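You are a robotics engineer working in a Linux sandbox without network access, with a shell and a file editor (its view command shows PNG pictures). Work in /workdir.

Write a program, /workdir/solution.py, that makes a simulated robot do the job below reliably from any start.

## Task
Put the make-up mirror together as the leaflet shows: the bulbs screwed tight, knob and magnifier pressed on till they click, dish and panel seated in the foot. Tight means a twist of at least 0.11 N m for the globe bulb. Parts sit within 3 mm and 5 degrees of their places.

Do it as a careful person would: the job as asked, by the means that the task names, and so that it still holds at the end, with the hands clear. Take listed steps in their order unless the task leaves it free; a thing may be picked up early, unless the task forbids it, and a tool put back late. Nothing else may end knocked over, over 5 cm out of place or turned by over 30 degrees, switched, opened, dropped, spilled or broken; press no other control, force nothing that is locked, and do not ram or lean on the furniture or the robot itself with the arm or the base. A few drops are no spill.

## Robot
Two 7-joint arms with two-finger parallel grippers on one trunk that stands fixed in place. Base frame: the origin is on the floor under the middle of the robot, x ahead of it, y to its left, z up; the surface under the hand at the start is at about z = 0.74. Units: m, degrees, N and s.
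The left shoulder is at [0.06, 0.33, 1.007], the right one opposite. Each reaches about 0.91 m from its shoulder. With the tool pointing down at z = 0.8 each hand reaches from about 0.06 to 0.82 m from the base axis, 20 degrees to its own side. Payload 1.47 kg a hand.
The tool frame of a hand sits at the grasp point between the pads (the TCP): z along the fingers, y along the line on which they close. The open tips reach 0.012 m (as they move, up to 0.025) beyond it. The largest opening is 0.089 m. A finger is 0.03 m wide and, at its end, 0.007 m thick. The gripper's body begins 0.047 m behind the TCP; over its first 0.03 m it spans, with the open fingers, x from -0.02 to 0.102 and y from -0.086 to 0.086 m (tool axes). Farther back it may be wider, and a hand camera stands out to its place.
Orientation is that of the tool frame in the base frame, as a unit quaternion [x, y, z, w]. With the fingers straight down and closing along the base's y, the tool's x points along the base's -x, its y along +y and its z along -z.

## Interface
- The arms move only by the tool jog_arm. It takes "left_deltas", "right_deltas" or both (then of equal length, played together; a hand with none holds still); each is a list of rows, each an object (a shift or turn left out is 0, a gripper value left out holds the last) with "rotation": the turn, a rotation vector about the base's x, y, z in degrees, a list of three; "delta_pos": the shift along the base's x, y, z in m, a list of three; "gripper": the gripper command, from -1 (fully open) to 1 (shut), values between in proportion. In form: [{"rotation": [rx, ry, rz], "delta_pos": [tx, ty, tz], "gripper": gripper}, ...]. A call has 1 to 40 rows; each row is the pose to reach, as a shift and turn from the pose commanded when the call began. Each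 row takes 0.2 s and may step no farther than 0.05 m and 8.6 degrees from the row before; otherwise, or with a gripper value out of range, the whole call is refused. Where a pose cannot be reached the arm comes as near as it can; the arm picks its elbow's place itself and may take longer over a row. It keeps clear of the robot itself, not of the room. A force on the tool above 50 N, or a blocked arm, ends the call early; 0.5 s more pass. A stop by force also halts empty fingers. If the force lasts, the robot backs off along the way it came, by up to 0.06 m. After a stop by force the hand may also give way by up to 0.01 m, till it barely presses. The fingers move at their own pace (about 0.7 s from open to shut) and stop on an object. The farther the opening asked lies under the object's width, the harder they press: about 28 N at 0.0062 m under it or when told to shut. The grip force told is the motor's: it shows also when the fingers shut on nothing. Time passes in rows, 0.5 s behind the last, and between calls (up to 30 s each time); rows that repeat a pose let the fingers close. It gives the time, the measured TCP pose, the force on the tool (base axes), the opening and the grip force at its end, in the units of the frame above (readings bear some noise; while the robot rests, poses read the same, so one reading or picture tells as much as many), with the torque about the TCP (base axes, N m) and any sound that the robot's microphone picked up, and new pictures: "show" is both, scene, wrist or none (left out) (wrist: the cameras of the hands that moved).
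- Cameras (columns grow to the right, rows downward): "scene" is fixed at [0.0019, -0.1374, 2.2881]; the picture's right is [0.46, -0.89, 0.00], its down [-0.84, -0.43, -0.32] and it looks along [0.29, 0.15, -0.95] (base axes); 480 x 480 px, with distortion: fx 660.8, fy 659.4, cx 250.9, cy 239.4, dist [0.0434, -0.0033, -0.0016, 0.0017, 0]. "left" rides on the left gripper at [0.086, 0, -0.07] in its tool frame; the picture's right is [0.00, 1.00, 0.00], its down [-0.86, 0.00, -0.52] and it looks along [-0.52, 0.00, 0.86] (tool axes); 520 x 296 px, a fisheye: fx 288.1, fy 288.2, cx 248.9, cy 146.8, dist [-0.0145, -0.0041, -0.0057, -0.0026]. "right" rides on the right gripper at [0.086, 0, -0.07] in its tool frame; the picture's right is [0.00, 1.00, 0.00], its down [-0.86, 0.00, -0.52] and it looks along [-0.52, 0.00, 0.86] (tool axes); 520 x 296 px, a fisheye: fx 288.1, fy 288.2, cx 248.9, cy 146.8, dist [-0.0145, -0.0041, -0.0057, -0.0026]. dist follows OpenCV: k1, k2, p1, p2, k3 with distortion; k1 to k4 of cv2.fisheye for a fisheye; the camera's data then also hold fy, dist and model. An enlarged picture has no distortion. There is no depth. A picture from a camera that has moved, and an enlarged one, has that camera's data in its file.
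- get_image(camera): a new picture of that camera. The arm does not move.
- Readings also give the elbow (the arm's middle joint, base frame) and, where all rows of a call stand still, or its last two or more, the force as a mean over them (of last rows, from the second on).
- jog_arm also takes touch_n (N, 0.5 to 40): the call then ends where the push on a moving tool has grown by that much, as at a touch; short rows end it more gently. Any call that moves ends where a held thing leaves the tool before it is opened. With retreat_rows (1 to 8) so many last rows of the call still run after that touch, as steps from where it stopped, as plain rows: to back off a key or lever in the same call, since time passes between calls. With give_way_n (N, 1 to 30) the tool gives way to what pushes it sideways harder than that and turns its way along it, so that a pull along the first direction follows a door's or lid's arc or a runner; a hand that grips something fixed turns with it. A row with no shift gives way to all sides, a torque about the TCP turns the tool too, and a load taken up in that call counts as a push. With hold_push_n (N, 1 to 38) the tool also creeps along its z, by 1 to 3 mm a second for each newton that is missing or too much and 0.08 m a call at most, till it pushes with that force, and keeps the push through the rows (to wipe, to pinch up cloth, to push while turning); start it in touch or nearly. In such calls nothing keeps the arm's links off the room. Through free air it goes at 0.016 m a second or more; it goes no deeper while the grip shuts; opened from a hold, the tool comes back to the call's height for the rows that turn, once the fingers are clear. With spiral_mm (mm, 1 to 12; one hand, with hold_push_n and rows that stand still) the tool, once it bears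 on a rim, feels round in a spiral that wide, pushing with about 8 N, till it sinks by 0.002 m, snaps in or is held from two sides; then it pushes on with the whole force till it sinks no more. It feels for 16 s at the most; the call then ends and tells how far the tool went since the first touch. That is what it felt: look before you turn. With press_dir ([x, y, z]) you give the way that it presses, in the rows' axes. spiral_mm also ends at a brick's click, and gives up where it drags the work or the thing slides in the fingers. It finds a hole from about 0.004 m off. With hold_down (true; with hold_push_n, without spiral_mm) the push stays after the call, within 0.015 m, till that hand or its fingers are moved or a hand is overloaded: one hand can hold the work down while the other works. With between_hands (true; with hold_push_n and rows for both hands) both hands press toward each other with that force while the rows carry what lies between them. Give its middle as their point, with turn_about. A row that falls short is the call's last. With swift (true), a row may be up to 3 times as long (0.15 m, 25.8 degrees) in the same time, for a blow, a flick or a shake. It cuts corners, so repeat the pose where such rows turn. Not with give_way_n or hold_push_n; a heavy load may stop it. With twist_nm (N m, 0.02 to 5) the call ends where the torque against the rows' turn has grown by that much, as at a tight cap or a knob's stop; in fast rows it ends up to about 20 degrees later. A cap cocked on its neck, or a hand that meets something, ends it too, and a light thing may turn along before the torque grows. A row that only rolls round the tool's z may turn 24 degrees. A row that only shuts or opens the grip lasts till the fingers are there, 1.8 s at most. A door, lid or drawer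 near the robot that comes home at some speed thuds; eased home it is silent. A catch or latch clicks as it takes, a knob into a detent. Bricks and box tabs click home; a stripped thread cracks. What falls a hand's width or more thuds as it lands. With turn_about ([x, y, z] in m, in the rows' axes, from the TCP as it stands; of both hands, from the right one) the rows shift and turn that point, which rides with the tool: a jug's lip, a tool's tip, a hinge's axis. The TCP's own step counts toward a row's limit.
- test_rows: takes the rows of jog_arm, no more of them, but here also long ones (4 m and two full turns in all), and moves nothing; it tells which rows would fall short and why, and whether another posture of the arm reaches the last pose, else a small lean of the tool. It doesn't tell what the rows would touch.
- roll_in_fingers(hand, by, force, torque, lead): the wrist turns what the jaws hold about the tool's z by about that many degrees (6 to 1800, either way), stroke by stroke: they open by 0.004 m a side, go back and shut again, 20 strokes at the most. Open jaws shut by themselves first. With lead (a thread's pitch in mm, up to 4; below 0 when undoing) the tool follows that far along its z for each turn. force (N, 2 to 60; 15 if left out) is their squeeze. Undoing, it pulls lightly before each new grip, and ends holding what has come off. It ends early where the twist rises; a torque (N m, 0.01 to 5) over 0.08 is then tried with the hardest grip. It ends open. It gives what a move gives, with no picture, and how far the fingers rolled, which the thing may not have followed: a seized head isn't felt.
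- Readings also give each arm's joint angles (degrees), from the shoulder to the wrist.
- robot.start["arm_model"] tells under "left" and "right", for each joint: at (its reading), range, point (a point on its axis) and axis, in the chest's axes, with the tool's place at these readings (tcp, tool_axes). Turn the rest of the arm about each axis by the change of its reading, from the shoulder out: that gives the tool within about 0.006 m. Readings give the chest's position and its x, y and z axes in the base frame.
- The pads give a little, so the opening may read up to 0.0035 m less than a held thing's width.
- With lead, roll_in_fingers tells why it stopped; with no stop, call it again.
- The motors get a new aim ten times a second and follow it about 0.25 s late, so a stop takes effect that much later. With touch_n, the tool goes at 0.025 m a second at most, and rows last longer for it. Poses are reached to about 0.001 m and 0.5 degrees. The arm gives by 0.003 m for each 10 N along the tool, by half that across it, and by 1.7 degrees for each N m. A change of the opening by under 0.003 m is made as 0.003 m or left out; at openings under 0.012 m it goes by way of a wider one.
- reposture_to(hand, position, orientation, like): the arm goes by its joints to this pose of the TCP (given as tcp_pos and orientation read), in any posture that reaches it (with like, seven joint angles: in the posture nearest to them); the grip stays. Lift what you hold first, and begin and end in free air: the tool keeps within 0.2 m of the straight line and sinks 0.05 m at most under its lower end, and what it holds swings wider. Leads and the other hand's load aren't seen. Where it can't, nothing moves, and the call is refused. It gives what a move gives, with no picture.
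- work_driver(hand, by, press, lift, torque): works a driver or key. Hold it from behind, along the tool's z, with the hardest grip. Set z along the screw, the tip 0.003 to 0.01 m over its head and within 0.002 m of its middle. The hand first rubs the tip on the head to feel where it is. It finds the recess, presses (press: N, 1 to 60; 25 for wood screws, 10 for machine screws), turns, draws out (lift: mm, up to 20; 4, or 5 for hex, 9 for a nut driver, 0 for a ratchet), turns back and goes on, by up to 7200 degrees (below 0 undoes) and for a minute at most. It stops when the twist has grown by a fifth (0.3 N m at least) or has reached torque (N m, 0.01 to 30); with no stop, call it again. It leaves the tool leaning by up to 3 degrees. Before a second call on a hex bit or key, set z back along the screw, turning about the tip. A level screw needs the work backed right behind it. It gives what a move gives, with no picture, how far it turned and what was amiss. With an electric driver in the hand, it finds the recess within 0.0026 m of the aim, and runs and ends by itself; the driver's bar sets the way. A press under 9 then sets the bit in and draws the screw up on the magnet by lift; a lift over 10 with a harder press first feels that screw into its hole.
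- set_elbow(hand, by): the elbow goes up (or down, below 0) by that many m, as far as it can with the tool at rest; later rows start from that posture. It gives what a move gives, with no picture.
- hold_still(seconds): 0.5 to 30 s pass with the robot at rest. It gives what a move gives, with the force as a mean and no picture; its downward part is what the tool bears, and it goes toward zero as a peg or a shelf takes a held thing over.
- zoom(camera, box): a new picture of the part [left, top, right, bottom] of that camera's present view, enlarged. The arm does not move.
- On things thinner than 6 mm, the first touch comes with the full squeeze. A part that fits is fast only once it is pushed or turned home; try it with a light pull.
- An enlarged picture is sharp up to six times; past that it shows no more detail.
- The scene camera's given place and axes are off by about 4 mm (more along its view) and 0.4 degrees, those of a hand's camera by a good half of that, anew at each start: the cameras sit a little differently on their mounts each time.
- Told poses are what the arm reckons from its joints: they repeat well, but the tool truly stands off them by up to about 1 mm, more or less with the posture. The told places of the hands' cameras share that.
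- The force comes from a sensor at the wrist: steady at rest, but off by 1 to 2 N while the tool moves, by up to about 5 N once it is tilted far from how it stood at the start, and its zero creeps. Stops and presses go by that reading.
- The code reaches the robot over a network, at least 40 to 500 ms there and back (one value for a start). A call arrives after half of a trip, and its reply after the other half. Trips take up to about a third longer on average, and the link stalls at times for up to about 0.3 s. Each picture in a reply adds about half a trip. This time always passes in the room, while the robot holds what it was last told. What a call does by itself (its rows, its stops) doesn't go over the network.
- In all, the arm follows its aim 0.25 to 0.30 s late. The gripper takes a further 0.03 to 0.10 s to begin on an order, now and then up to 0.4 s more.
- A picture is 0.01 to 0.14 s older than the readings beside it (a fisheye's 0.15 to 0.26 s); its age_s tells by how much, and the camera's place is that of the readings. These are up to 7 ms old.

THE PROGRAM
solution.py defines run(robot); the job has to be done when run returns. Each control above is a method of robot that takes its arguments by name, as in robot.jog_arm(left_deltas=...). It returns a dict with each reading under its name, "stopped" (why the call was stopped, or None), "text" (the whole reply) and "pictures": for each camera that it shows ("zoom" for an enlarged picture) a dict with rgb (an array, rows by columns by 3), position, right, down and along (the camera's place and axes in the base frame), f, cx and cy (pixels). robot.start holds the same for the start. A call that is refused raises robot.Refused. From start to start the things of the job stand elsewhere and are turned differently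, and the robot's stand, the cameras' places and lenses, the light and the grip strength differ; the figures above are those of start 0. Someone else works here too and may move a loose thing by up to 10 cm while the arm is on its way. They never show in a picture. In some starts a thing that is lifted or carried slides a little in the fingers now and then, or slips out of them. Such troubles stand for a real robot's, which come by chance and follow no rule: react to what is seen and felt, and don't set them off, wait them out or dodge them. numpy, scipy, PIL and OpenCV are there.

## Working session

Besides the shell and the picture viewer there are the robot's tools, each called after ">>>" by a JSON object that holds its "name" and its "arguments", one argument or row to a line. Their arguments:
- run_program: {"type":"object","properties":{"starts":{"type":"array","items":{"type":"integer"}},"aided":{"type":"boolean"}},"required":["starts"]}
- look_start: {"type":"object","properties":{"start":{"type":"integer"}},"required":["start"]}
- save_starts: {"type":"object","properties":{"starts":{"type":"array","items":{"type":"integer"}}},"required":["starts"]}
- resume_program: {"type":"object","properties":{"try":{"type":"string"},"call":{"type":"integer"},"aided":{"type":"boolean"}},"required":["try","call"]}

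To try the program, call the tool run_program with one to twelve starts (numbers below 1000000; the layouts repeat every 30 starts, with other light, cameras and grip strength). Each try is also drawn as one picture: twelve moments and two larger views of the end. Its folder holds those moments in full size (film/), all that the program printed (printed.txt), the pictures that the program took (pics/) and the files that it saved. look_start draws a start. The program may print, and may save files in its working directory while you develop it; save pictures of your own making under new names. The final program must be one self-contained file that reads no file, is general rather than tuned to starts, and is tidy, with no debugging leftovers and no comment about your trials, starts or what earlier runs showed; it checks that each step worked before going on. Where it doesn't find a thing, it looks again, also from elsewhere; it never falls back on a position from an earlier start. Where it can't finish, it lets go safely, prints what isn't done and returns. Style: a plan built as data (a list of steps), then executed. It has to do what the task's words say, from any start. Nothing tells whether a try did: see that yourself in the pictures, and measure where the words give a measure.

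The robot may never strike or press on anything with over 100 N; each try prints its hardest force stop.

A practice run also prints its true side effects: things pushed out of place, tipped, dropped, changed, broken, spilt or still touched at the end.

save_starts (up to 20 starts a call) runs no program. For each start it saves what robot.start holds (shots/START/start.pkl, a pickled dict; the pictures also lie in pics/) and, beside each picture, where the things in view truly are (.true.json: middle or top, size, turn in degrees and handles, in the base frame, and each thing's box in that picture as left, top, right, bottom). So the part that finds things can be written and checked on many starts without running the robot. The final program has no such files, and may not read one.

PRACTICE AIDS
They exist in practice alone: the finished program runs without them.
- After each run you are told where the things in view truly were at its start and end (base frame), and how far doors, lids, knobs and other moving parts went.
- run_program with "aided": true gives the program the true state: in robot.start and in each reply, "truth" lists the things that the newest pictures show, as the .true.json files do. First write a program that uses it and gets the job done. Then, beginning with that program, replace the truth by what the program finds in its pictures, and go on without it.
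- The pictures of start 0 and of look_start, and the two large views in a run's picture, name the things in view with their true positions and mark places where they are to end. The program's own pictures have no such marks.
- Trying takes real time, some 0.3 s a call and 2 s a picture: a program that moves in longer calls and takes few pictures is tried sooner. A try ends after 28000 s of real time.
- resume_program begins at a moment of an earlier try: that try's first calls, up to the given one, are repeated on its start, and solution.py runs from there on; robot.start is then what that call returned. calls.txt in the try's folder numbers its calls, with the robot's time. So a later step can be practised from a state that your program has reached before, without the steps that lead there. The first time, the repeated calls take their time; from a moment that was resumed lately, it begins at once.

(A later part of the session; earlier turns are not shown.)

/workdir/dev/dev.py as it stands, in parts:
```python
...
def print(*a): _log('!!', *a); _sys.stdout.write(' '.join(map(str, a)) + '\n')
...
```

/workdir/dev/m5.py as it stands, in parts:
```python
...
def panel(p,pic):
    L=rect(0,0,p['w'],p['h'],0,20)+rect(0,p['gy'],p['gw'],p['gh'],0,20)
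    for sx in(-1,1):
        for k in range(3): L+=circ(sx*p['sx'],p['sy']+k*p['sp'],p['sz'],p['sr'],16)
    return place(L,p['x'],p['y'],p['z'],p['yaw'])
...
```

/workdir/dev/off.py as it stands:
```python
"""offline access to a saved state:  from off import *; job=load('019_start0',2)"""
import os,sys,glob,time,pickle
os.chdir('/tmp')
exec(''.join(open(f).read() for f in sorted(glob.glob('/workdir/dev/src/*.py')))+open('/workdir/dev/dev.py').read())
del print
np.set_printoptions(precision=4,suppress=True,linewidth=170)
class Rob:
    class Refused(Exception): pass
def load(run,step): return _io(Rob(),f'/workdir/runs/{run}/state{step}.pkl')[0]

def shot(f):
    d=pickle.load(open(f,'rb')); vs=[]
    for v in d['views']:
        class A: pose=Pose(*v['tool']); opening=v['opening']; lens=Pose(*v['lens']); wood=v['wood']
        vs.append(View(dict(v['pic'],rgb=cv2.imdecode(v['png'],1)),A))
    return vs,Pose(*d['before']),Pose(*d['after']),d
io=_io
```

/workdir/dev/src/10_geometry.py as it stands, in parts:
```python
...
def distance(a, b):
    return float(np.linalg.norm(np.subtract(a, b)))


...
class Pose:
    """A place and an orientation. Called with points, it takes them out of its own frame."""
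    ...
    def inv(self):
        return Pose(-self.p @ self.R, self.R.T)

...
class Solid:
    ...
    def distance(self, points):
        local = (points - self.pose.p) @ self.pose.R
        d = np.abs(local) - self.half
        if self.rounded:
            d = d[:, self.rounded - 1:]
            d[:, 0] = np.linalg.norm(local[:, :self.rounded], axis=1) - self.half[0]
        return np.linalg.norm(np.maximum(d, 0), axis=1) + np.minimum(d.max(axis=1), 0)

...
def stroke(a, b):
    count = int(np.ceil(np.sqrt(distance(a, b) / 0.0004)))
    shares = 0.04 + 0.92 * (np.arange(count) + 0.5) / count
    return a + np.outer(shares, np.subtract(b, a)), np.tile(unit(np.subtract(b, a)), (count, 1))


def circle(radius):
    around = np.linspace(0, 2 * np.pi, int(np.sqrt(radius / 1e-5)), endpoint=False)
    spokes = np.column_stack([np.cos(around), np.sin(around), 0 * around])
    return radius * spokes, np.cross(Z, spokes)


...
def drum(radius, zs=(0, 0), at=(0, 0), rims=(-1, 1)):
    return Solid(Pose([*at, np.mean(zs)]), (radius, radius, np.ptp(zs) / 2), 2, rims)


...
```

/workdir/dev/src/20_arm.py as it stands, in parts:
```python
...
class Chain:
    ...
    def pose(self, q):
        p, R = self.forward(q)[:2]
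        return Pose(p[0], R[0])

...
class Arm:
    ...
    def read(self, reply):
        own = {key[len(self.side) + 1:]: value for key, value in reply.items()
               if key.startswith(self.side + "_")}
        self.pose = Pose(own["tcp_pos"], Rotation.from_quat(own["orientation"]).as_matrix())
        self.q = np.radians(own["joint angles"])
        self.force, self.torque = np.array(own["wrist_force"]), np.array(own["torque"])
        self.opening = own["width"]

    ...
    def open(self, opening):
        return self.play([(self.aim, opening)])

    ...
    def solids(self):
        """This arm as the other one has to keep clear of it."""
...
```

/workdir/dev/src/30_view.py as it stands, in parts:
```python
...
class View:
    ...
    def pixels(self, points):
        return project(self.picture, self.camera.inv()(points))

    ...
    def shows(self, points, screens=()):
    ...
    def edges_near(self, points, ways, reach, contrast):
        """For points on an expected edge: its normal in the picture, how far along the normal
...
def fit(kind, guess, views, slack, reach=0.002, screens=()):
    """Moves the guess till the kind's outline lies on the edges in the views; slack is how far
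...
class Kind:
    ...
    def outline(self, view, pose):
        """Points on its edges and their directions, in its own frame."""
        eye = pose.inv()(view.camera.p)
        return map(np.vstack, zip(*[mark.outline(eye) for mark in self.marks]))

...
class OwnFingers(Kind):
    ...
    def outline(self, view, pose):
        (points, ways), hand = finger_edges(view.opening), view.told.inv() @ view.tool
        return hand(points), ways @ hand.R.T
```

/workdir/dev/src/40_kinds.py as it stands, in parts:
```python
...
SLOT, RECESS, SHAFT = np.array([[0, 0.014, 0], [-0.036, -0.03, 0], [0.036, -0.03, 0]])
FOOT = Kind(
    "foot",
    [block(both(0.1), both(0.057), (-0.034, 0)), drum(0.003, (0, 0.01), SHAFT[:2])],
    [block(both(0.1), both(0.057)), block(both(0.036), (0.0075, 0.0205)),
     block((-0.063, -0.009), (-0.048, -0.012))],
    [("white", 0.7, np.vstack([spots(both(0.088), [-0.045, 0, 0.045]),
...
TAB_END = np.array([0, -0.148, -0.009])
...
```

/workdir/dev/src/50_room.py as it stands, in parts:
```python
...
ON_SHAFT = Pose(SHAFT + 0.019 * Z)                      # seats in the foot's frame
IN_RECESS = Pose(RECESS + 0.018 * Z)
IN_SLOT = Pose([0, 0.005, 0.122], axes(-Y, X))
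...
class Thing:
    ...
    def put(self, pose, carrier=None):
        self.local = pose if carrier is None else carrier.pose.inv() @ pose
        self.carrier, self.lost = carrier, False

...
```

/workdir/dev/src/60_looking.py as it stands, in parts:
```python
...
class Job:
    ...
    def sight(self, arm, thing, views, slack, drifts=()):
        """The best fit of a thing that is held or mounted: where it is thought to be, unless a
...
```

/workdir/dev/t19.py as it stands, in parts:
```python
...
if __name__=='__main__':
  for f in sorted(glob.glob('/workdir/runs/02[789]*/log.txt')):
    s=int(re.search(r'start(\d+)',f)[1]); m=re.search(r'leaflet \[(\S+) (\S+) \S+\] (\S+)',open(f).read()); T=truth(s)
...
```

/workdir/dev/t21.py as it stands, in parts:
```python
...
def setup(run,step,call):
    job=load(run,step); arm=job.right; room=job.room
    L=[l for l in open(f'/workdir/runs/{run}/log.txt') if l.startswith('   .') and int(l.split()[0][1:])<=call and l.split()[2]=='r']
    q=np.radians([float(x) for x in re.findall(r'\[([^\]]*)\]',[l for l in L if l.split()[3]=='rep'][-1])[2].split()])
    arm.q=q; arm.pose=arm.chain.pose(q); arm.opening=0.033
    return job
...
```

View /workdir/dev/m.png

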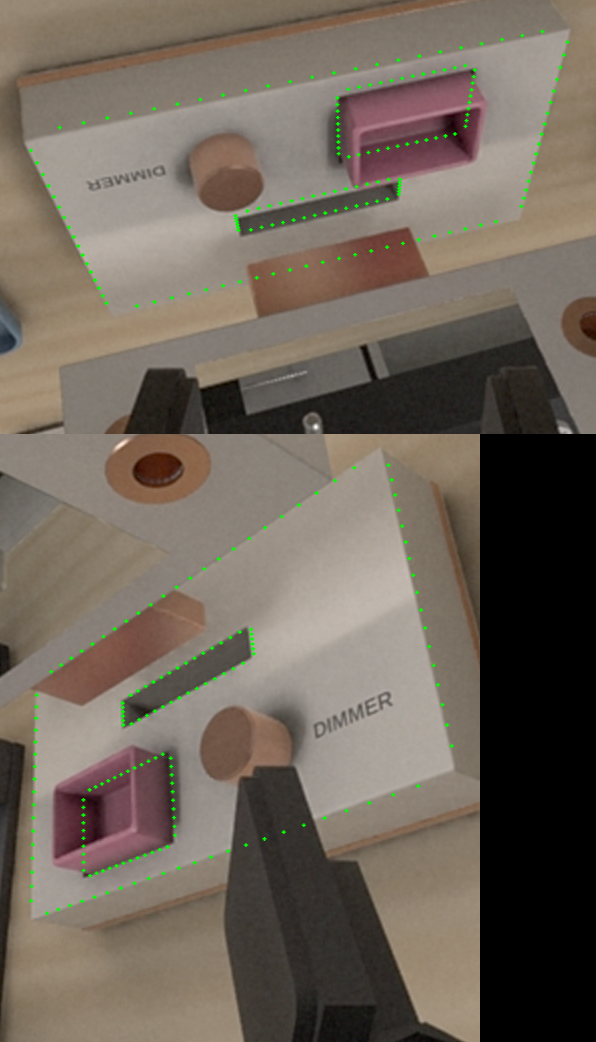

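```bash
cd /workdir/dev; cat > t22.py <<'EOF'
from off import *
import re
for d in sorted(glob.glob('/workdir/runs/02[789]*')):
    run=d.split('/')[-1]; L=open(d+'/log.txt').read().split('\n')
    if not any('insert panel' in l for l in L): continue
    job=load(run,5)
    ok=[i for i,l in enumerate(L) if 'insert panel' in l][-1]
    tcp=lambda l: np.array([float(x) for x in re.findall(r'\[([^\]]*)\]',l)[0].split()])
    final=tcp(L[ok-1])
    for i,l in enumerate(L):
        m=re.match(r'  measure  #(\d+) foot',l)
        if not m: continue
        c=int(m[1]); now=tcp([x for x in L[:i] if x.startswith('   .') and x.split()[2]=='l'][-1])
        vs,b,foot,_=shot(f'{d}/p{c:04d}_measure_foot.pkl'); vs,pb,pa,_=shot(f'{d}/p{c:04d}_measure_panel.pkl')
        def pred(foot,p): return (now+(foot@IN_SLOT)(TAB_END)-p(TAB_END)-final)*1000
        old=pred(foot,pa); job.room.foot.put(foot); job.room.panel.put(pb); ms=[]
        job.left.q=np.radians([-27,23,15,118,77,93,-140]); job.left.pose=Pose(now,job.left.chain.pose(job.left.q).R)
        for v in vs:
            f=job.sight(job.right,job.room.foot,[v],[.003,.003,.003,.3,.3,1]); ms.append(f.match)
            v.camera=foot@f.pose.inv()@v.camera
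        f=job.sight(job.right,job.room.panel,vs,[.01,.01,.004,3,3,5])
        print(run,c,'old',old.round(1),'new',pred(foot,f.pose).round(1),np.round(ms,2),round(f.match,2),flush=True)
EOF
python3 t22.py
```

```text
028_start10 151 old [ 0.1 -5.1  4.6] new [-0.1 -4.6  3.9] [0.92 0.9 ] 0.88
028_start11 161 old [-1.7 -1.7  3. ] new [-1.8 -1.7  2.4] [0.87 0.89] 0.83
028_start12 151 old [ 0.9 -1.7  2.4] new [ 0.5 -1.5  2.1] [0.88 0.89] 0.82
028_start2 147 old [-2.4  0.5  1.5] new [-2.6  0.7  0.8] [0.93 0.96] 0.89
028_start3 168 old [-0.4 -2.6  1.8] new [-0.6 -2.5  2. ] [0.95 0.94] 0.92
028_start8 144 old [-0.7 -0.7  1.6] new [-1.  -0.3  1.1] [0.96 0.92] 0.9
028_start9 143 old [ 0.3 -4.3  2.9] new [-0.1 -4.1  2.7] [0.94 0.94] 0.88
029_start10 185 old [-1.6 -1.3  2. ] new [-1.6 -1.1  2.2] [0.89 0.91] 0.88
029_start13 147 old [-2.7  0.8  1.7] new [-2.9  0.6  1.5] [0.94 0.93] 0.88
029_start14 153 old [-1.5 -0.9  1.7] new [-1.6 -1.3  1.6] [0.93 0.92] 0.89
029_start15 164 old [ 0.  -3.   2.8] new [ 0.1 -2.9  2.2] [0.94 0.96] 0.88
029_start16 159 old [ 3.5 -0.9  0.9] new [-0.8 -0.8  1.5] [0.91 0.93] 0.89
029_start16 178 old [ 3.2 -0.9  1.8] new [-0.4 -1.2  2. ] [0.91 0.95] 0.9
029_start16 197 old [-1.6 -2.   2.4] new [-1.5 -1.7  2.3] [0.9  0.93] 0.87
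029_start17 166 old [-0.4 -0.3  3.4] new [-1.5  0.5  1.8] [0.93 0.94] 0.87
029_start17 192 old [ 0.5 -1.6  3.1] new [ 0.7 -1.1  2.5] [0.93 0.92] 0.87
029_start18 167 old [-0.3  1.1  1.2] new [-0.6  1.5  0.4] [0.91 0.95] 0.9
029_start19 148 old [-3.5 -0.2  2.1] new [-3.6 -0.6  1.7] [0.93 0.96] 0.89
029_start3 195 old [-0.9 -1.1  1.7] new [-0.9 -1.   1.8] [0.95 0.91] 0.92
029_start7 177 old [-2.9 -1.   2.5] new [-3.2 -1.   2. ] [0.93 0.97] 0.91
```

```bash
cd /workdir/dev; cat > t24.py <<'EOF'
from off import *
import re
tcp=lambda l: np.array([float(x) for x in re.findall(r'\[([^\]]*)\]',l)[0].split()])
for d in sorted(glob.glob('/workdir/runs/02[89]*')):
    run=d.split('/')[-1]; L=open(d+'/log.txt').read().split('\n')
    for name,seat,step in (('knob',ON_SHAFT,2),('dish',IN_RECESS,4)):
        ins=[i for i,l in enumerate(L) if 'insert '+name in l]
        if not ins: continue
        job=load(run,step); final=tcp(L[ins[-1]-1])
        for i in ins:
            cf=int([re.match(r'  look  #(\d+) foot',l)[1] for l in L[:i] if re.match(r'  look  #(\d+) foot',l)][-1])
            vs,b,foot,_=shot(f'{d}/p{cf:04d}_look_foot.pkl'); v2,_,thing,_=shot(f'{d}/p{cf+1:04d}_measure_{name}.pkl')
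            now=v2[0].tool.p; t=getattr(job.room,name); t.put(thing); scr=t.solids(0.002)+(job.room.knob.solids(0.001) if name=='dish' else [])
            r=[foot]
            for slack in ([.003,.003,.003,0,0,1],[.003,.003,.003,.4,.4,1]):
                f=fit(FOOT,foot,vs,slack,0.002,scr); r.append(f.pose)
            print(run,name,L[i].split('calls')[1],*[((now+(p@seat).p-thing.p-final)*1000).round(1) for p in r],round(f.match,2),flush=True)
EOF
python3 t24.py
```

```text
028_start10 knob  3 [-0.5 -0.1 -1.3] [-0.4 -0.2 -0.8] [-0.6 -0.  -0.7] 0.96
028_start10 dish  3 [-0.3 -0.8  2.2] [-0.4 -1.   2.6] [-0.4 -0.7  2.1] 0.96
028_start11 knob  5 [ 1.4  1.3 -1.3] [ 1.   0.7 -0.3] [ 1.   0.7 -0.4] 0.94
028_start11 dish  3 [-0.  -0.7  1.7] [-0.3 -0.5  2.6] [-0.4 -0.5  2.4] 0.93
028_start12 knob  7 [-0.8  1.  -2.1] [-0.2  0.3 -0.4] [-0.5  0.3 -0.4] 0.95
028_start12 dish  5 [0.6 0.7 1.1] [ 0.1 -0.4  3. ] [0.  0.1 1.9] 0.95
028_start2 knob  3 [-0.9 -0.1 -1.9] [-0.8 -0.5 -0.7] [-0.7 -0.5 -0.7] 0.98
028_start2 dish  5 [ 0.7 -0.4  0.5] [ 0.2 -0.8  1.7] [-0.  -0.8  1.6] 0.98
028_start3 knob  3 [-0.5  0.3 -2. ] [-0.  -0.3 -0.4] [-0.1 -0.1 -0.3] 0.98
028_start3 dish  5 [ 1.6  1.5 -2.4] [ 0.8  1.7 -1.1] [ 0.8  1.8 -1.2] 0.96
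028_start8 knob  3 [-0.4  0.2 -0.9] [-0.5  0.2 -0.9] [-0.5  0.4 -0.7] 0.98
028_start8 dish  5 [0.8 0.5 2.5] [0.8 0.6 2.7] [0.7 0.5 2.5] 0.96
028_start9 knob  2 [-0.7 -0.1 -2.1] [-0.6 -0.3 -0.8] [-0.8 -0.3 -0.9] 0.98
028_start9 dish  3 [ 0.3 -0.5 -2.5] [ 0.  -0.9 -1.5] [-0.  -0.8 -1.8] 0.98
029_start10 knob  5 [ 2.8  0.4 -1.2] [ 2.6  0.2 -0.8] [ 2.6  0.3 -0.7] 0.94
029_start10 dish  3 [-0.4 -0.5  1. ] [-0.6 -0.7  1.5] [-0.6 -0.4  1. ] 0.96
029_start13 knob  4 [ 1.2  0.9 -2.1] [ 0.7  0.9 -0.7] [ 0.6  1.  -0.8] 0.94
029_start13 dish  6 [ 1.6  0.5 -1.1] [0.7 1.  0.8] [0.7 1.  0.6] 0.94
029_start14 knob  4 [ 2.2  1.  -1.7] [ 1.8  0.8 -0.5] [ 1.8  0.9 -0.5] 0.94
029_start14 dish  6 [ 1.7  1.3 -1.1] [ 1.4  1.6 -0. ] [ 1.3  1.6 -0.1] 0.95
029_start15 knob  5 [ 0.9 -0.6 -1.8] [ 0.7 -0.5 -0.8] [ 0.6 -0.5 -0.9] 0.98
029_start15 dish  6 [ 0.2  0.4 -0.6] [-0.2  0.5  0.5] [-0.3  0.5  0.2] 0.97
029_start16 knob  7 [2.3 1.5 1.4] [1.9 1.4 2.7] [1.9 1.4 2.5] 0.94
029_start16 knob  4 [ 2.7  1.8 -1.9] [ 2.   0.8 -0.4] [ 2.   0.8 -0.5] 0.96
029_start16 dish  3 [ 0.2 -0.2 -0.2] [-0.2 -0.7  0.9] [-0.2 -0.6  0.7] 0.97
029_start17 knob  5 [ 3.   1.  -1.2] [ 2.7  0.9 -0.3] [ 2.6  0.9 -0.4] 0.94
029_start17 dish  5 [ 0.1 -0.3 -0. ] [-0.2 -0.1  1. ] [-0.2 -0.1  0.7] 0.94
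029_start18 knob  5 [ 2.   0.6 -2.2] [ 1.3  0.6 -0.3] [ 1.3  0.5 -0.5] 0.94
029_start18 dish  5 [-0.1 -1.9 -0.2] [-0.5 -1.6  1.1] [-0.5 -1.6  0.9] 0.95
029_start18 dish  4 [ 1.   1.2 -0.2] [0.5 0.7 1. ] [0.4 0.8 0.7] 0.95
029_start19 knob  4 [ 1.7 -0.7 -0.8] [ 1.7 -0.7 -0.8] [ 1.6 -0.4 -0.6] 0.96
029_start19 dish  3 [-0.8 -0.5  1.3] [-0.9 -0.5  1.4] [-0.9 -0.5  1.2] 0.96
029_start3 knob  4 [ 1.4  1.4 -1.6] [ 1.   1.2 -0.6] [ 1.   1.2 -0.5] 0.96
029_start3 dish  9 [ 6.   4.3 -1.9] [ 5.4  4.7 -0.7] [ 5.5  4.7 -0.8] 0.95
029_start3 dish  8 [-0.9 -0.2 -1.9] [-0.3 -0.3 -0.4] [-0.4 -0.3 -0.5] 0.96
029_start5 knob  3 [-0.4 -0.6 -1.4] [-0.3 -0.9 -0.8] [-0.3 -0.6 -0.5] 0.97
029_start7 knob  5 [ 2.5  0.8 -1.1] [ 2.2  0.5 -0.1] [ 2.2  0.5 -0.1] 0.96
029_start7 dish  2 [-0.4 -0.9  0.2] [-0.8 -0.6  1.5] [-0.9 -0.6  1.2] 0.96
```

```bash
cd /workdir/dev; for r in 029_start17 029_start10 029_start7 028_start10 028_start2; do d=../runs/$r; echo == $r; grep -n 'insert knob' $d/log.txt | head -1 | cut -d: -f1 | while read n; do sed -n "$((n-8)),$((n+4))p" $d/log.txt | cut -c1-190; done; done
```

```text
== 029_start17
   .84 127s r rep [0.5264 0.0899 0.8407] w0.0248 F [0.0 -0.1 -0.2] Tz0.00 [41 38 1 85 -0 57 -168] 
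  look  #86 foot [0.5569 0.1257 0.7740] d [1.7 -0.2 0.0] rot [-0.0 0.0 -0.2] m [0.71 0.94] seen [0.53]
  measure  #87 knob [0.5253 0.0894 0.8277] d [0.2 0.1 0.2] rot [0.00 -0.00 1.00] m [0.92 0.92 0.92 0.42 0.92 0.92] seen [0.76]
   .88 130s r jog [0.5273 0.0890 0.8184] w0.0248 F [-0.1 -0.2 -0.3] Tz-0.00 j7 -168 
   .89 131s r jog [0.5278 0.0902 0.8175] w0.0248 F [0.0 -0.2 -0.2] Tz-0.01 j7 -168 
   .90 133s r jog [0.5285 0.0908 0.8139] w0.0248 F [0.0 -0.1 0.2] Tz-0.00 j7 -168 {'touch_n': 4} STOP
   .91 135s r jog [0.5287 0.0909 0.8139] w0.0248 F [-1.4 -1.5 8.2] Tz0.00 j7 -168 {'hold_push_n': 8}
   .92 142s r jog [0.5247 0.0886 0.8071] w0.0248 F [-0.2 -0.4 1.5] Tz-0.01 j7 -167 {'hold_push_n': 9, 'spiral_mm': 4} the right tool went since the first touch: [-0.0037, -0.0023, -0.0068] s
  insert knob lead 0.008 short 1.2 lateral [-2.7 -0.9 0.0] calls 5
   .93 143s r jog [0.5248 0.0887 0.8058] w0.0335 F [0.3 -0.3 0.1] Tz0.00 j7 -167 
   .94 145s r jog [0.5264 0.0898 0.8415] w0.0335 F [0.1 0.0 -0.2] Tz0.00 j7 -168 
  look  #96 foot [0.5569 0.1256 0.7740] d [0.0 -0.1 0.0] rot [-0.0 -0.0 -0.1] m [0.95 0.95] seen [0.70]
  confirm  #97 knob [0.5270 0.0895 0.7950] d [0.0 0.0 0.0] rot [-0.00 -0.00 1.00] m [0.90 0.90] seen [1.00]
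== 029_start10
   .104 144s r rep [0.5626 0.0625 0.8421] w0.0249 F [0.0 -0.1 0.1] Tz0.00 [38 39 0 82 -0 58 -142] 
  look  #106 foot [0.5930 0.1000 0.7740] d [0.2 0.6 -0.0] rot [0.0 0.0 -0.1] m [0.94 0.94] seen [0.76]
  measure  #107 knob [0.5627 0.0627 0.8284] d [0.1 -0.1 0.1] rot [0.00 -0.00 1.00] m [0.94 0.94 0.94 0.39 0.85 0.94] seen [0.77]
   .108 148s r jog [0.5625 0.0650 0.8185] w0.0249 F [0.0 0.0 0.1] Tz0.00 j7 -141 
   .109 149s r jog [0.5637 0.0641 0.8183] w0.0249 F [-0.2 0.2 0.0] Tz-0.00 j7 -141 
   .110 151s r jog [0.5636 0.0643 0.8141] w0.0249 F [-0.2 -0.1 0.4] Tz0.00 j7 -141 {'touch_n': 4} STOP
   .111 153s r jog [0.5642 0.0647 0.8143] w0.0249 F [-1.2 -0.4 6.6] Tz-0.00 j7 -141 {'hold_push_n': 8}
   .112 161s r jog [0.5600 0.0636 0.8077] w0.0249 F [-0.5 -0.2 1.7] Tz0.01 j7 -141 {'hold_push_n': 9, 'spiral_mm': 4} the right tool went since the first touch: [-0.0041, -0.001, -0.0063] st
  insert knob lead 0.008 short 1.2 lateral [-2.6 -0.4 0.0] calls 5
   .113 162s r jog [0.5600 0.0638 0.8065] w0.0340 F [-0.1 0.3 0.1] Tz0.01 j7 -141 
   .114 163s r jog [0.5628 0.0636 0.8415] w0.0340 F [-0.2 0.3 0.0] Tz0.01 j7 -141 
  look  #116 foot [0.5924 0.0997 0.7740] d [-0.7 -0.3 -0.0] rot [-0.0 -0.0 -0.2] m [0.95 0.95] seen [0.82]
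  confirm  #117 knob [0.5621 0.0639 0.7950] d [0.0 0.0 0.0] rot [-0.00 0.00 1.00] m [0.85 0.85] seen [1.00]
== 029_start7
   .88 129s r rep [0.5176 0.1194 0.8409] w0.0248 F [0.1 -0.1 0.0] Tz-0.02 [42 40 3 80 -2 59 -165] 
  look  #90 foot [0.5491 0.1565 0.7740] d [1.5 -0.0 0.0] rot [0.0 0.0 -0.2] m [0.75 0.96] seen [0.52]
  measure  #91 knob [0.5183 0.1200 0.8283] d [-0.5 0.4 -0.1] rot [0.01 -0.00 1.00] m [0.99 0.99 0.99 0.39 0.99 0.99] seen [0.77]
   .92 133s r jog [0.5187 0.1214 0.8184] w0.0248 F [0.2 0.0 -0.1] Tz-0.01 j7 -164 
   .93 134s r jog [0.5187 0.1187 0.8176] w0.0248 F [0.0 -0.2 0.0] Tz-0.02 j7 -165 
   .94 136s r jog [0.5189 0.1194 0.8137] w0.0248 F [0.2 0.1 0.6] Tz-0.03 j7 -164 {'touch_n': 4} STOP
   .95 138s r jog [0.5198 0.1202 0.8138] w0.0248 F [-1.9 -2.2 8.7] Tz-0.03 j7 -164 {'hold_push_n': 8}
   .96 146s r jog [0.5163 0.1190 0.8068] w0.0248 F [-0.1 -0.2 1.6] Tz-0.03 j7 -163 {'hold_push_n': 9, 'spiral_mm': 4} the right tool went since the first touch: [-0.0035, -0.001, -0.0071] st
  insert knob lead 0.008 short 1.1 lateral [-2.2 -0.7 0.0] calls 5
   .97 146s r jog [0.5162 0.1190 0.8066] w0.0340 F [0.1 0.3 0.1] Tz-0.02 j7 -163 
   .98 148s r jog [0.5177 0.1206 0.8406] w0.0340 F [0.0 -0.2 -0.3] Tz-0.02 j7 -164 
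  look  #100 foot [0.5486 0.1560 0.7740] d [-0.6 -0.6 0.0] rot [-0.0 -0.0 -0.2] m [0.97 0.97] seen [0.70]
  confirm  #101 knob [0.5188 0.1198 0.7950] d [0.0 0.0 0.0] rot [-0.00 -0.00 1.00] m [0.95 0.95] seen [1.00]
== 028_start10
   .69 107s r jog [0.4206 -0.2335 0.8389] w0.0249 F [-0.1 0.2 -0.1] Tz0.01 j7 30 
  measure  #71 knob [0.4193 -0.2338 0.8253] d [-0.6 0.5 0.5] rot [-0.01 0.00 1.00] m [0.90 0.90 0.90 0.23 0.90 0.90] seen [0.83]
   .72 111s r rep [0.5411 0.0583 0.8414] w0.0249 F [-0.4 -0.1 0.0] Tz-0.00 [38 36 0 87 0 57 44] 
  look  #74 foot [0.5620 0.0991 0.7740] d [-0.5 -0.4 0.0] rot [0.0 0.0 -0.1] m [0.96 0.96] seen [0.94]
  measure  #75 knob [0.5399 0.0581 0.8280] d [0.2 -0.3 -0.1] rot [-0.00 0.00 1.00] m [0.94 0.94 0.94 0.28 0.94 0.94] seen [0.75]
   .76 115s r jog [0.5396 0.0598 0.8186] w0.0249 F [-0.3 -0.1 0.2] Tz0.01 j7 44 
   .77 116s r jog [0.5398 0.0585 0.8183] w0.0249 F [-0.5 -0.2 0.0] Tz-0.00 j7 44 
   .78 118s r jog [0.5403 0.0587 0.8075] w0.0249 F [0.0 -0.3 0.4] Tz-0.00 j7 44 {'touch_n': 4} STOP
  insert knob lead 0.008 short 1.3 lateral [0.5 0.1 0.0] calls 3
   .79 120s r jog [0.5402 0.0587 0.8074] w0.0336 F [-0.1 -0.3 0.1] Tz-0.00 j7 44 
   .80 121s r jog [0.5401 0.0585 0.8409] w0.0336 F [-0.2 -0.1 -0.3] Tz0.01 j7 44 
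  look  #82 foot [0.5618 0.0991 0.7740] d [-0.1 -0.0 -0.0] rot [0.0 -0.0 -0.0] m [0.96 0.96] seen [0.94]
  confirm  #83 knob [0.5385 0.0584 0.7950] d [0.0 0.0 0.0] rot [-0.00 -0.00 1.00] m [0.79 0.79] seen [1.00]
== 028_start2
   .62 105s r jog [0.3034 -0.1612 0.8384] w0.0247 F [0.5 0.1 -0.1] Tz0.01 j7 43 
  measure  #64 knob [0.3039 -0.1608 0.8254] d [0.5 -0.5 -0.7] rot [-0.01 0.01 1.00] m [0.93 0.91 0.93 0.25 0.91 0.93] seen [0.73]
   .65 110s r rep [0.4798 0.1037 0.8407] w0.0247 F [0.0 -0.2 0.0] Tz0.01 [45 33 1 92 -0 55 31] 
  look  #67 foot [0.5091 0.1412 0.7740] d [-1.3 1.8 0.0] rot [0.0 0.0 0.3] m [0.93 0.93] seen [0.94]
  measure  #68 knob [0.4797 0.1036 0.8275] d [-0.3 0.1 0.4] rot [-0.00 0.00 1.00] m [0.95 0.95 0.95 0.26 0.95 0.95] seen [0.73]
   .69 113s r jog [0.4789 0.1044 0.8180] w0.0247 F [0.3 0.0 0.0] Tz0.02 j7 31 
   .70 114s r jog [0.4801 0.1049 0.8179] w0.0247 F [0.2 -0.4 0.1] Tz-0.00 j7 31 
   .71 117s r jog [0.4801 0.1050 0.8081] w0.0247 F [0.6 -0.2 0.5] Tz-0.00 j7 31 {'touch_n': 4} STOP
  insert knob lead 0.008 short 1.9 lateral [1.0 0.1 0.0] calls 3
   .72 118s r jog [0.4800 0.1050 0.8080] w0.0335 F [0.6 -0.2 0.2] Tz-0.00 j7 31 
   .73 120s r jog [0.4794 0.1027 0.8410] w0.0335 F [0.0 -0.2 -0.3] Tz0.01 j7 31 
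  look  #75 foot [0.5091 0.1410 0.7740] d [0.0 -0.2 0.0] rot [-0.0 0.0 -0.0] m [0.94 0.94] seen [0.95]
  confirm  #76 knob [0.4790 0.1051 0.7950] d [0.0 0.0 0.0] rot [0.00 -0.00 1.00] m [0.88 0.88] seen [1.00]
```

```bash
cd /workdir/dev; cat > t25.py <<'EOF'
from off import *
import json,re
def truths(s):
    r={}
    for f in glob.glob(f'/workdir/shots/{s}/**/*.true.json',recursive=True):
        d=json.load(open(f))
        for t in (d if isinstance(d,list) else d.get('things',d)): r[t['name'],tuple(t['centre'])]=t
    return list(r.values())
rows=[]
for d in sorted(glob.glob('/workdir/runs/02[789]*')):
    s=int(d.split('start')[1]); T=truths(s); out=[]
    for f in sorted(glob.glob(d+'/p*_look_*.pkl')):
        name=f.split('_')[-1][:-4]; D=pickle.load(open(f,'rb')); p=D['after'][0]; v=D['views'][-1]; tool=Pose(*v['tool'])
        if tool.z[2]>-0.99 or tool.p[2]>0.83 or name not in('knob','bulb','magnifier','dish'): continue
        c=[np.array(t['centre']) for t in T if name in t['name'] and (name!='bulb' or abs(t['centre'][2]-.771)<.002)]
        c=min(c,key=lambda c:distance(c[:2],p[:2])); e=(p-c)*[1,1,0]
        if np.linalg.norm(e)<0.004:
            rows.append((name,s,*(1000*e[:2]),1000*e@tool.x,1000*e@tool.y,*tool.x[:2]))
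    l=Pose(*v['lens']) if rows else None
for n in ('knob','bulb','magnifier','dish'):
    a=np.array([r[1:] for r in rows if r[0]==n]); print(n,len(a),'mean',a[:,1:5].mean(0).round(2),'sd',a[:,1:5].std(0).round(2))
    A=np.vstack([np.column_stack([np.ones(len(a)),0*a[:,0],a[:,5],a[:,6]]),np.column_stack([0*a[:,0],np.ones(len(a)),a[:,6],-a[:,5]])]); b=np.r_[a[:,1],a[:,2]]
    x=np.linalg.lstsq(A,b,rcond=None)[0]; print('   const xy, tool x, tool y',x.round(2),'res',(A@x-b).std().round(2))
EOF
python3 t25.py
cat > t23.py <<'EOF'
from off import *
out=[]
for f in ('029_start7/p0090_look_foot','029_start17/p0086_look_foot'):
  vs,b,a,d=shot(f'/workdir/runs/{f}.pkl')
  for v in vs:
    k=1.7; im=cv2.resize((255*(v.rgb[...,::-1]/255)**.7).astype(np.uint8),None,fx=k,fy=k,interpolation=cv2.INTER_CUBIC)
    P,T=FOOT.outline(v,a); P=np.vstack([P,drum(0.003,(0,0.01),SHAFT[:2]).outline(a.inv()(v.camera.p))[0]])
    for p in (v.pixels(a(P))+.5)*k-.5: cv2.circle(im,(int(p[0]*16),int(p[1]*16)),16,(0,255,0),-1,cv2.LINE_AA,4)
    out.append(im); print(im.shape)
w=max(o.shape[1] for o in out)
cv2.imwrite('/workdir/dev/m.png',np.vstack([np.pad(o,((0,0),(0,w-o.shape[1]),(0,0))) for o in out]))
EOF
python3 t23.py
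```

```text
knob 23 mean [ 0.11 -0.07  0.18  0.04] sd [0.48 0.62 0.49 0.59]
   const xy, tool x, tool y [ 0.11 -0.06  0.17  0.05] res 0.54
bulb 83 mean [ 0.05 -0.01 -0.08  0.11] sd [0.5  0.64 0.52 0.61]
   const xy, tool x, tool y [ 0.06  0.11 -0.15  0.13] res 0.56
magnifier 16 mean [-0.08  0.31 -0.43 -0.01] sd [0.79 1.13 1.01 0.9 ]
   const xy, tool x, tool y [-0.1   0.08 -0.38 -0.07] res 0.95
dish 22 mean [ 0.12  0.21 -0.14 -0.02] sd [0.49 0.65 0.62 0.57]
   const xy, tool x, tool y [ 0.14  0.19 -0.11  0.04] res 0.57
(884, 884, 3)
(884, 884, 3)
```

View /workdir/dev/m.png

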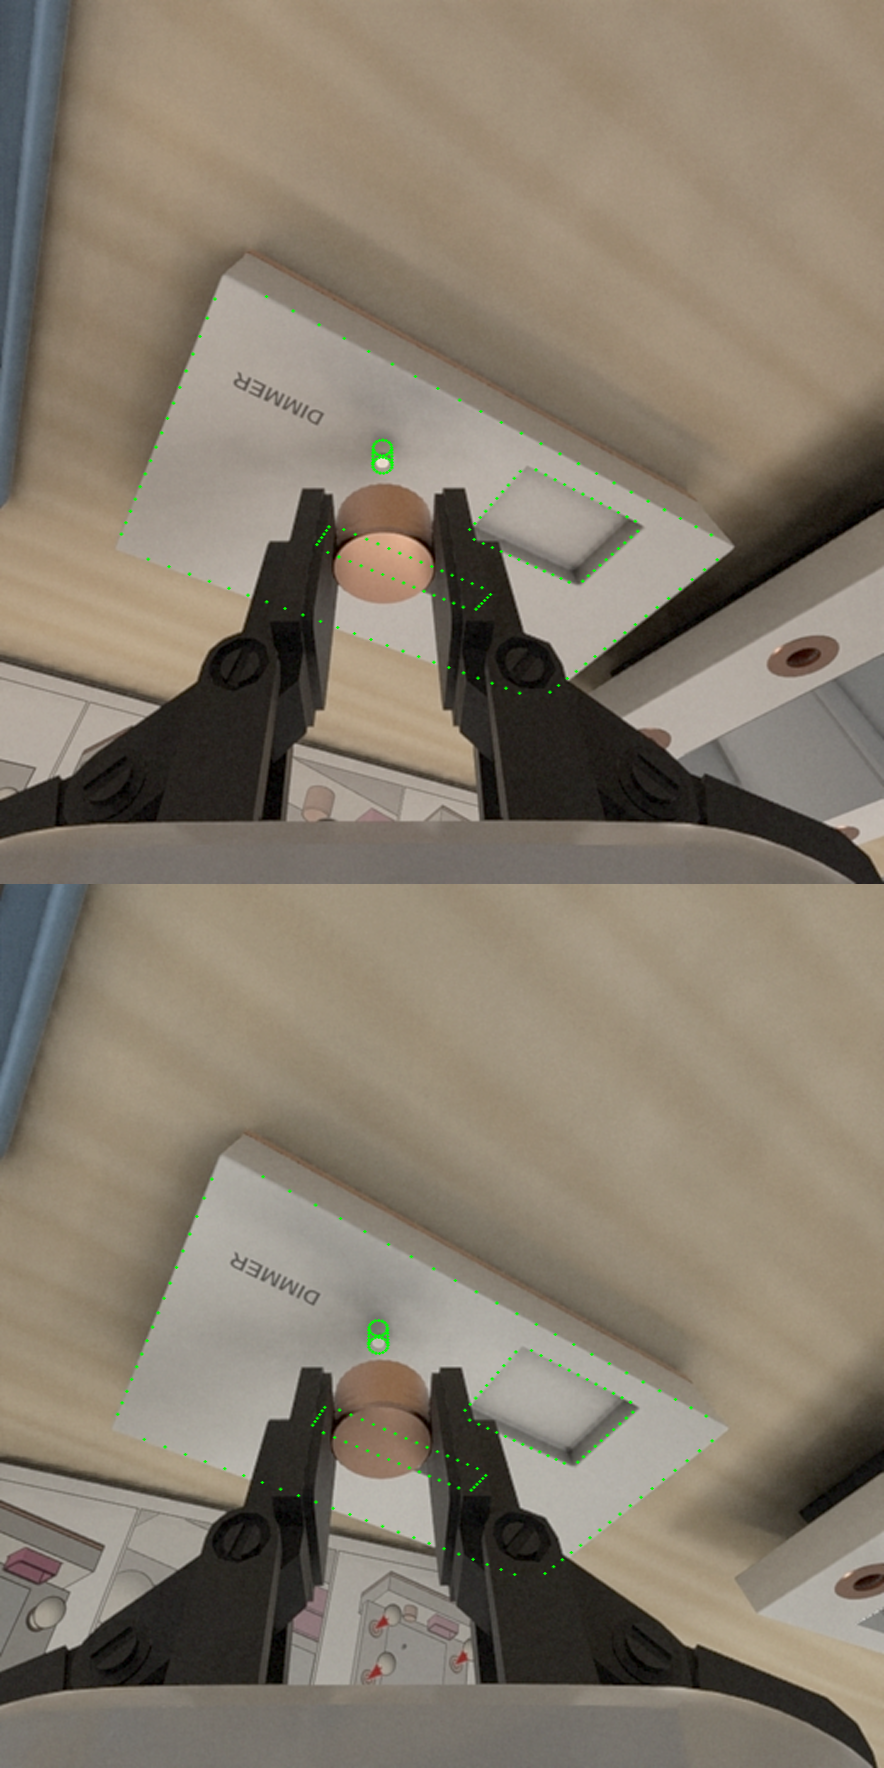

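```bash
cd /workdir/dev; cat > t26.py <<'EOF'
from off import *
from off import _fit0 as fit
import json
for f in glob.glob(f'/workdir/shots/0/**/*scene.true.json',recursive=True):
    d=json.load(open(f))
    for t in (d if isinstance(d,list) else d.get('things',d)):
        if 'bulb' not in t['name']: print({k:v for k,v in t.items() if k!='box'})
# per-edge residuals of the foot with free 3-D place, by kind of view
def edges(): 
    E={'left':((-.1,-.057),(-.1,.057),(-1,0)),'right':((.1,-.057),(.1,.057),(1,0)),'front':((-.1,-.057),(.1,-.057),(0,-1)),'back':((-.1,.057),(.1,.057),(0,1)),
    'slotf':((-.036,.0075),(.036,.0075),(0,-1)),'slotb':((-.036,.0205),(.036,.0205),(0,1)),'slotl':((-.036,.0075),(-.036,.0205),(-1,0)),'slotr':((.036,.0075),(.036,.0205),(1,0)),
    'recf':((-.063,-.048),(-.009,-.048),(0,-1)),'recb':((-.063,-.012),(-.009,-.012),(0,1)),'recl':((-.063,-.048),(-.063,-.012),(-1,0)),'recr':((-.009,-.048),(-.009,-.012),(1,0))}
    return E
R={};Zs={}
for f in sorted(glob.glob('/workdir/runs/02[89]*/p*_look_foot.pkl')):
    vs,b,a,d=shot(f); v=vs[0]; c=int(f.split('/p')[-1][:4])
    if c>125: continue
    F=fit(FOOT,a,vs,[.003,.003,.003,0,0,1],0.002)
    if F.match<0.9: continue
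    Zs.setdefault(round(v.camera.p[2]-.774,2),[]).append(1000*(F.pose.p[2]-.774))
    for n,(p,q,o) in edges().items():
        P,T=stroke(np.r_[p,0],np.r_[q,0]); P=F.pose(P); T=T@F.pose.R.T; s=v.shows(P)
        if s.sum()<4: continue
        nn,off,cl,w=v.edges_near(P[s],T[s],0.001,(1,1,1)); sl=((v.pixels(P[s]+F.pose.R@np.r_[o,0]*.001)-v.pixels(P[s]))*nn).sum(1)
        if (cl>.5).sum()>3: R.setdefault(n,[]).append(np.median((off/sl)[cl>.5]))
for k in sorted(Zs): print('cam height',k,len(Zs[k]),np.mean(Zs[k]).round(2),np.std(Zs[k]).round(2))
for n in R: print(n,len(R[n]),np.median(R[n]).round(2),np.std(R[n]).round(2))
EOF
python3 t26.py
```

```text
{'name': 'mirror foot', 'centre': [0.395, 0.127, 0.762], 'size': [0.2, 0.114, 0.044], 'yaw': -104.0, 'tilt': 0, 'foot_top_z': [0.74, 0.784]}
{'name': 'mirror panel', 'centre': [0.377, 0.424, 0.782], 'size': [0.22, 0.268, 0.025], 'yaw': -68.0, 'tilt': 0, 'foot_top_z': [0.77, 0.795]}
{'name': 'pink ring dish', 'centre': [0.362, -0.177, 0.756], 'size': [0.052, 0.034, 0.024], 'yaw': 0.0, 'tilt': 0, 'foot_top_z': [0.744, 0.768]}
{'name': 'dimmer knob', 'centre': [0.296, -0.177, 0.752], 'size': [0.025, 0.025, 0.017], 'yaw': 90.0, 'tilt': 0, 'foot_top_z': [0.744, 0.761]}
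{'name': 'round magnifier', 'centre': [0.449, -0.189, 0.751], 'size': [0.052, 0.052, 0.014], 'yaw': -53.0, 'tilt': 0, 'foot_top_z': [0.744, 0.758]}
{'name': 'mirror leaflet', 'centre': [0.73, 0.202, 0.873], 'size': [0.42, 0.193, 0.265], 'yaw': -85.0, 'tilt': 0, 'foot_top_z': [0.74, 1.005]}
{'name': 'blue parts tray', 'centre': [0.374, -0.121, 0.749], 'size': [0.215, 0.23, 0.018], 'yaw': -90.0, 'tilt': 0, 'foot_top_z': [0.74, 0.758]}
{'name': 'foam mirror rest', 'centre': [0.39, 0.43, 0.755], 'size': [0.14, 0.18, 0.03], 'yaw': -68.0, 'tilt': 0, 'foot_top_z': [0.74, 0.77]}
cam height 0.1 21 1.18 0.47
cam height 0.13 11 0.94 0.46
cam height 0.14 23 0.91 0.53
cam height 0.15 19 1.25 0.42
cam height 0.16 15 0.82 0.53
cam height 0.17 3 0.67 0.12
left 88 0.02 0.26
right 86 0.04 0.25
front 92 -0.03 0.07
back 92 0.04 0.16
slotf 92 0.05 0.15
slotb 92 -0.05 0.12
slotl 86 -0.3 0.26
slotr 88 -0.26 0.2
recf 90 -0.08 0.11
recb 92 -0.15 0.17
recl 92 -0.02 0.14
recr 90 -0.06 0.21
```

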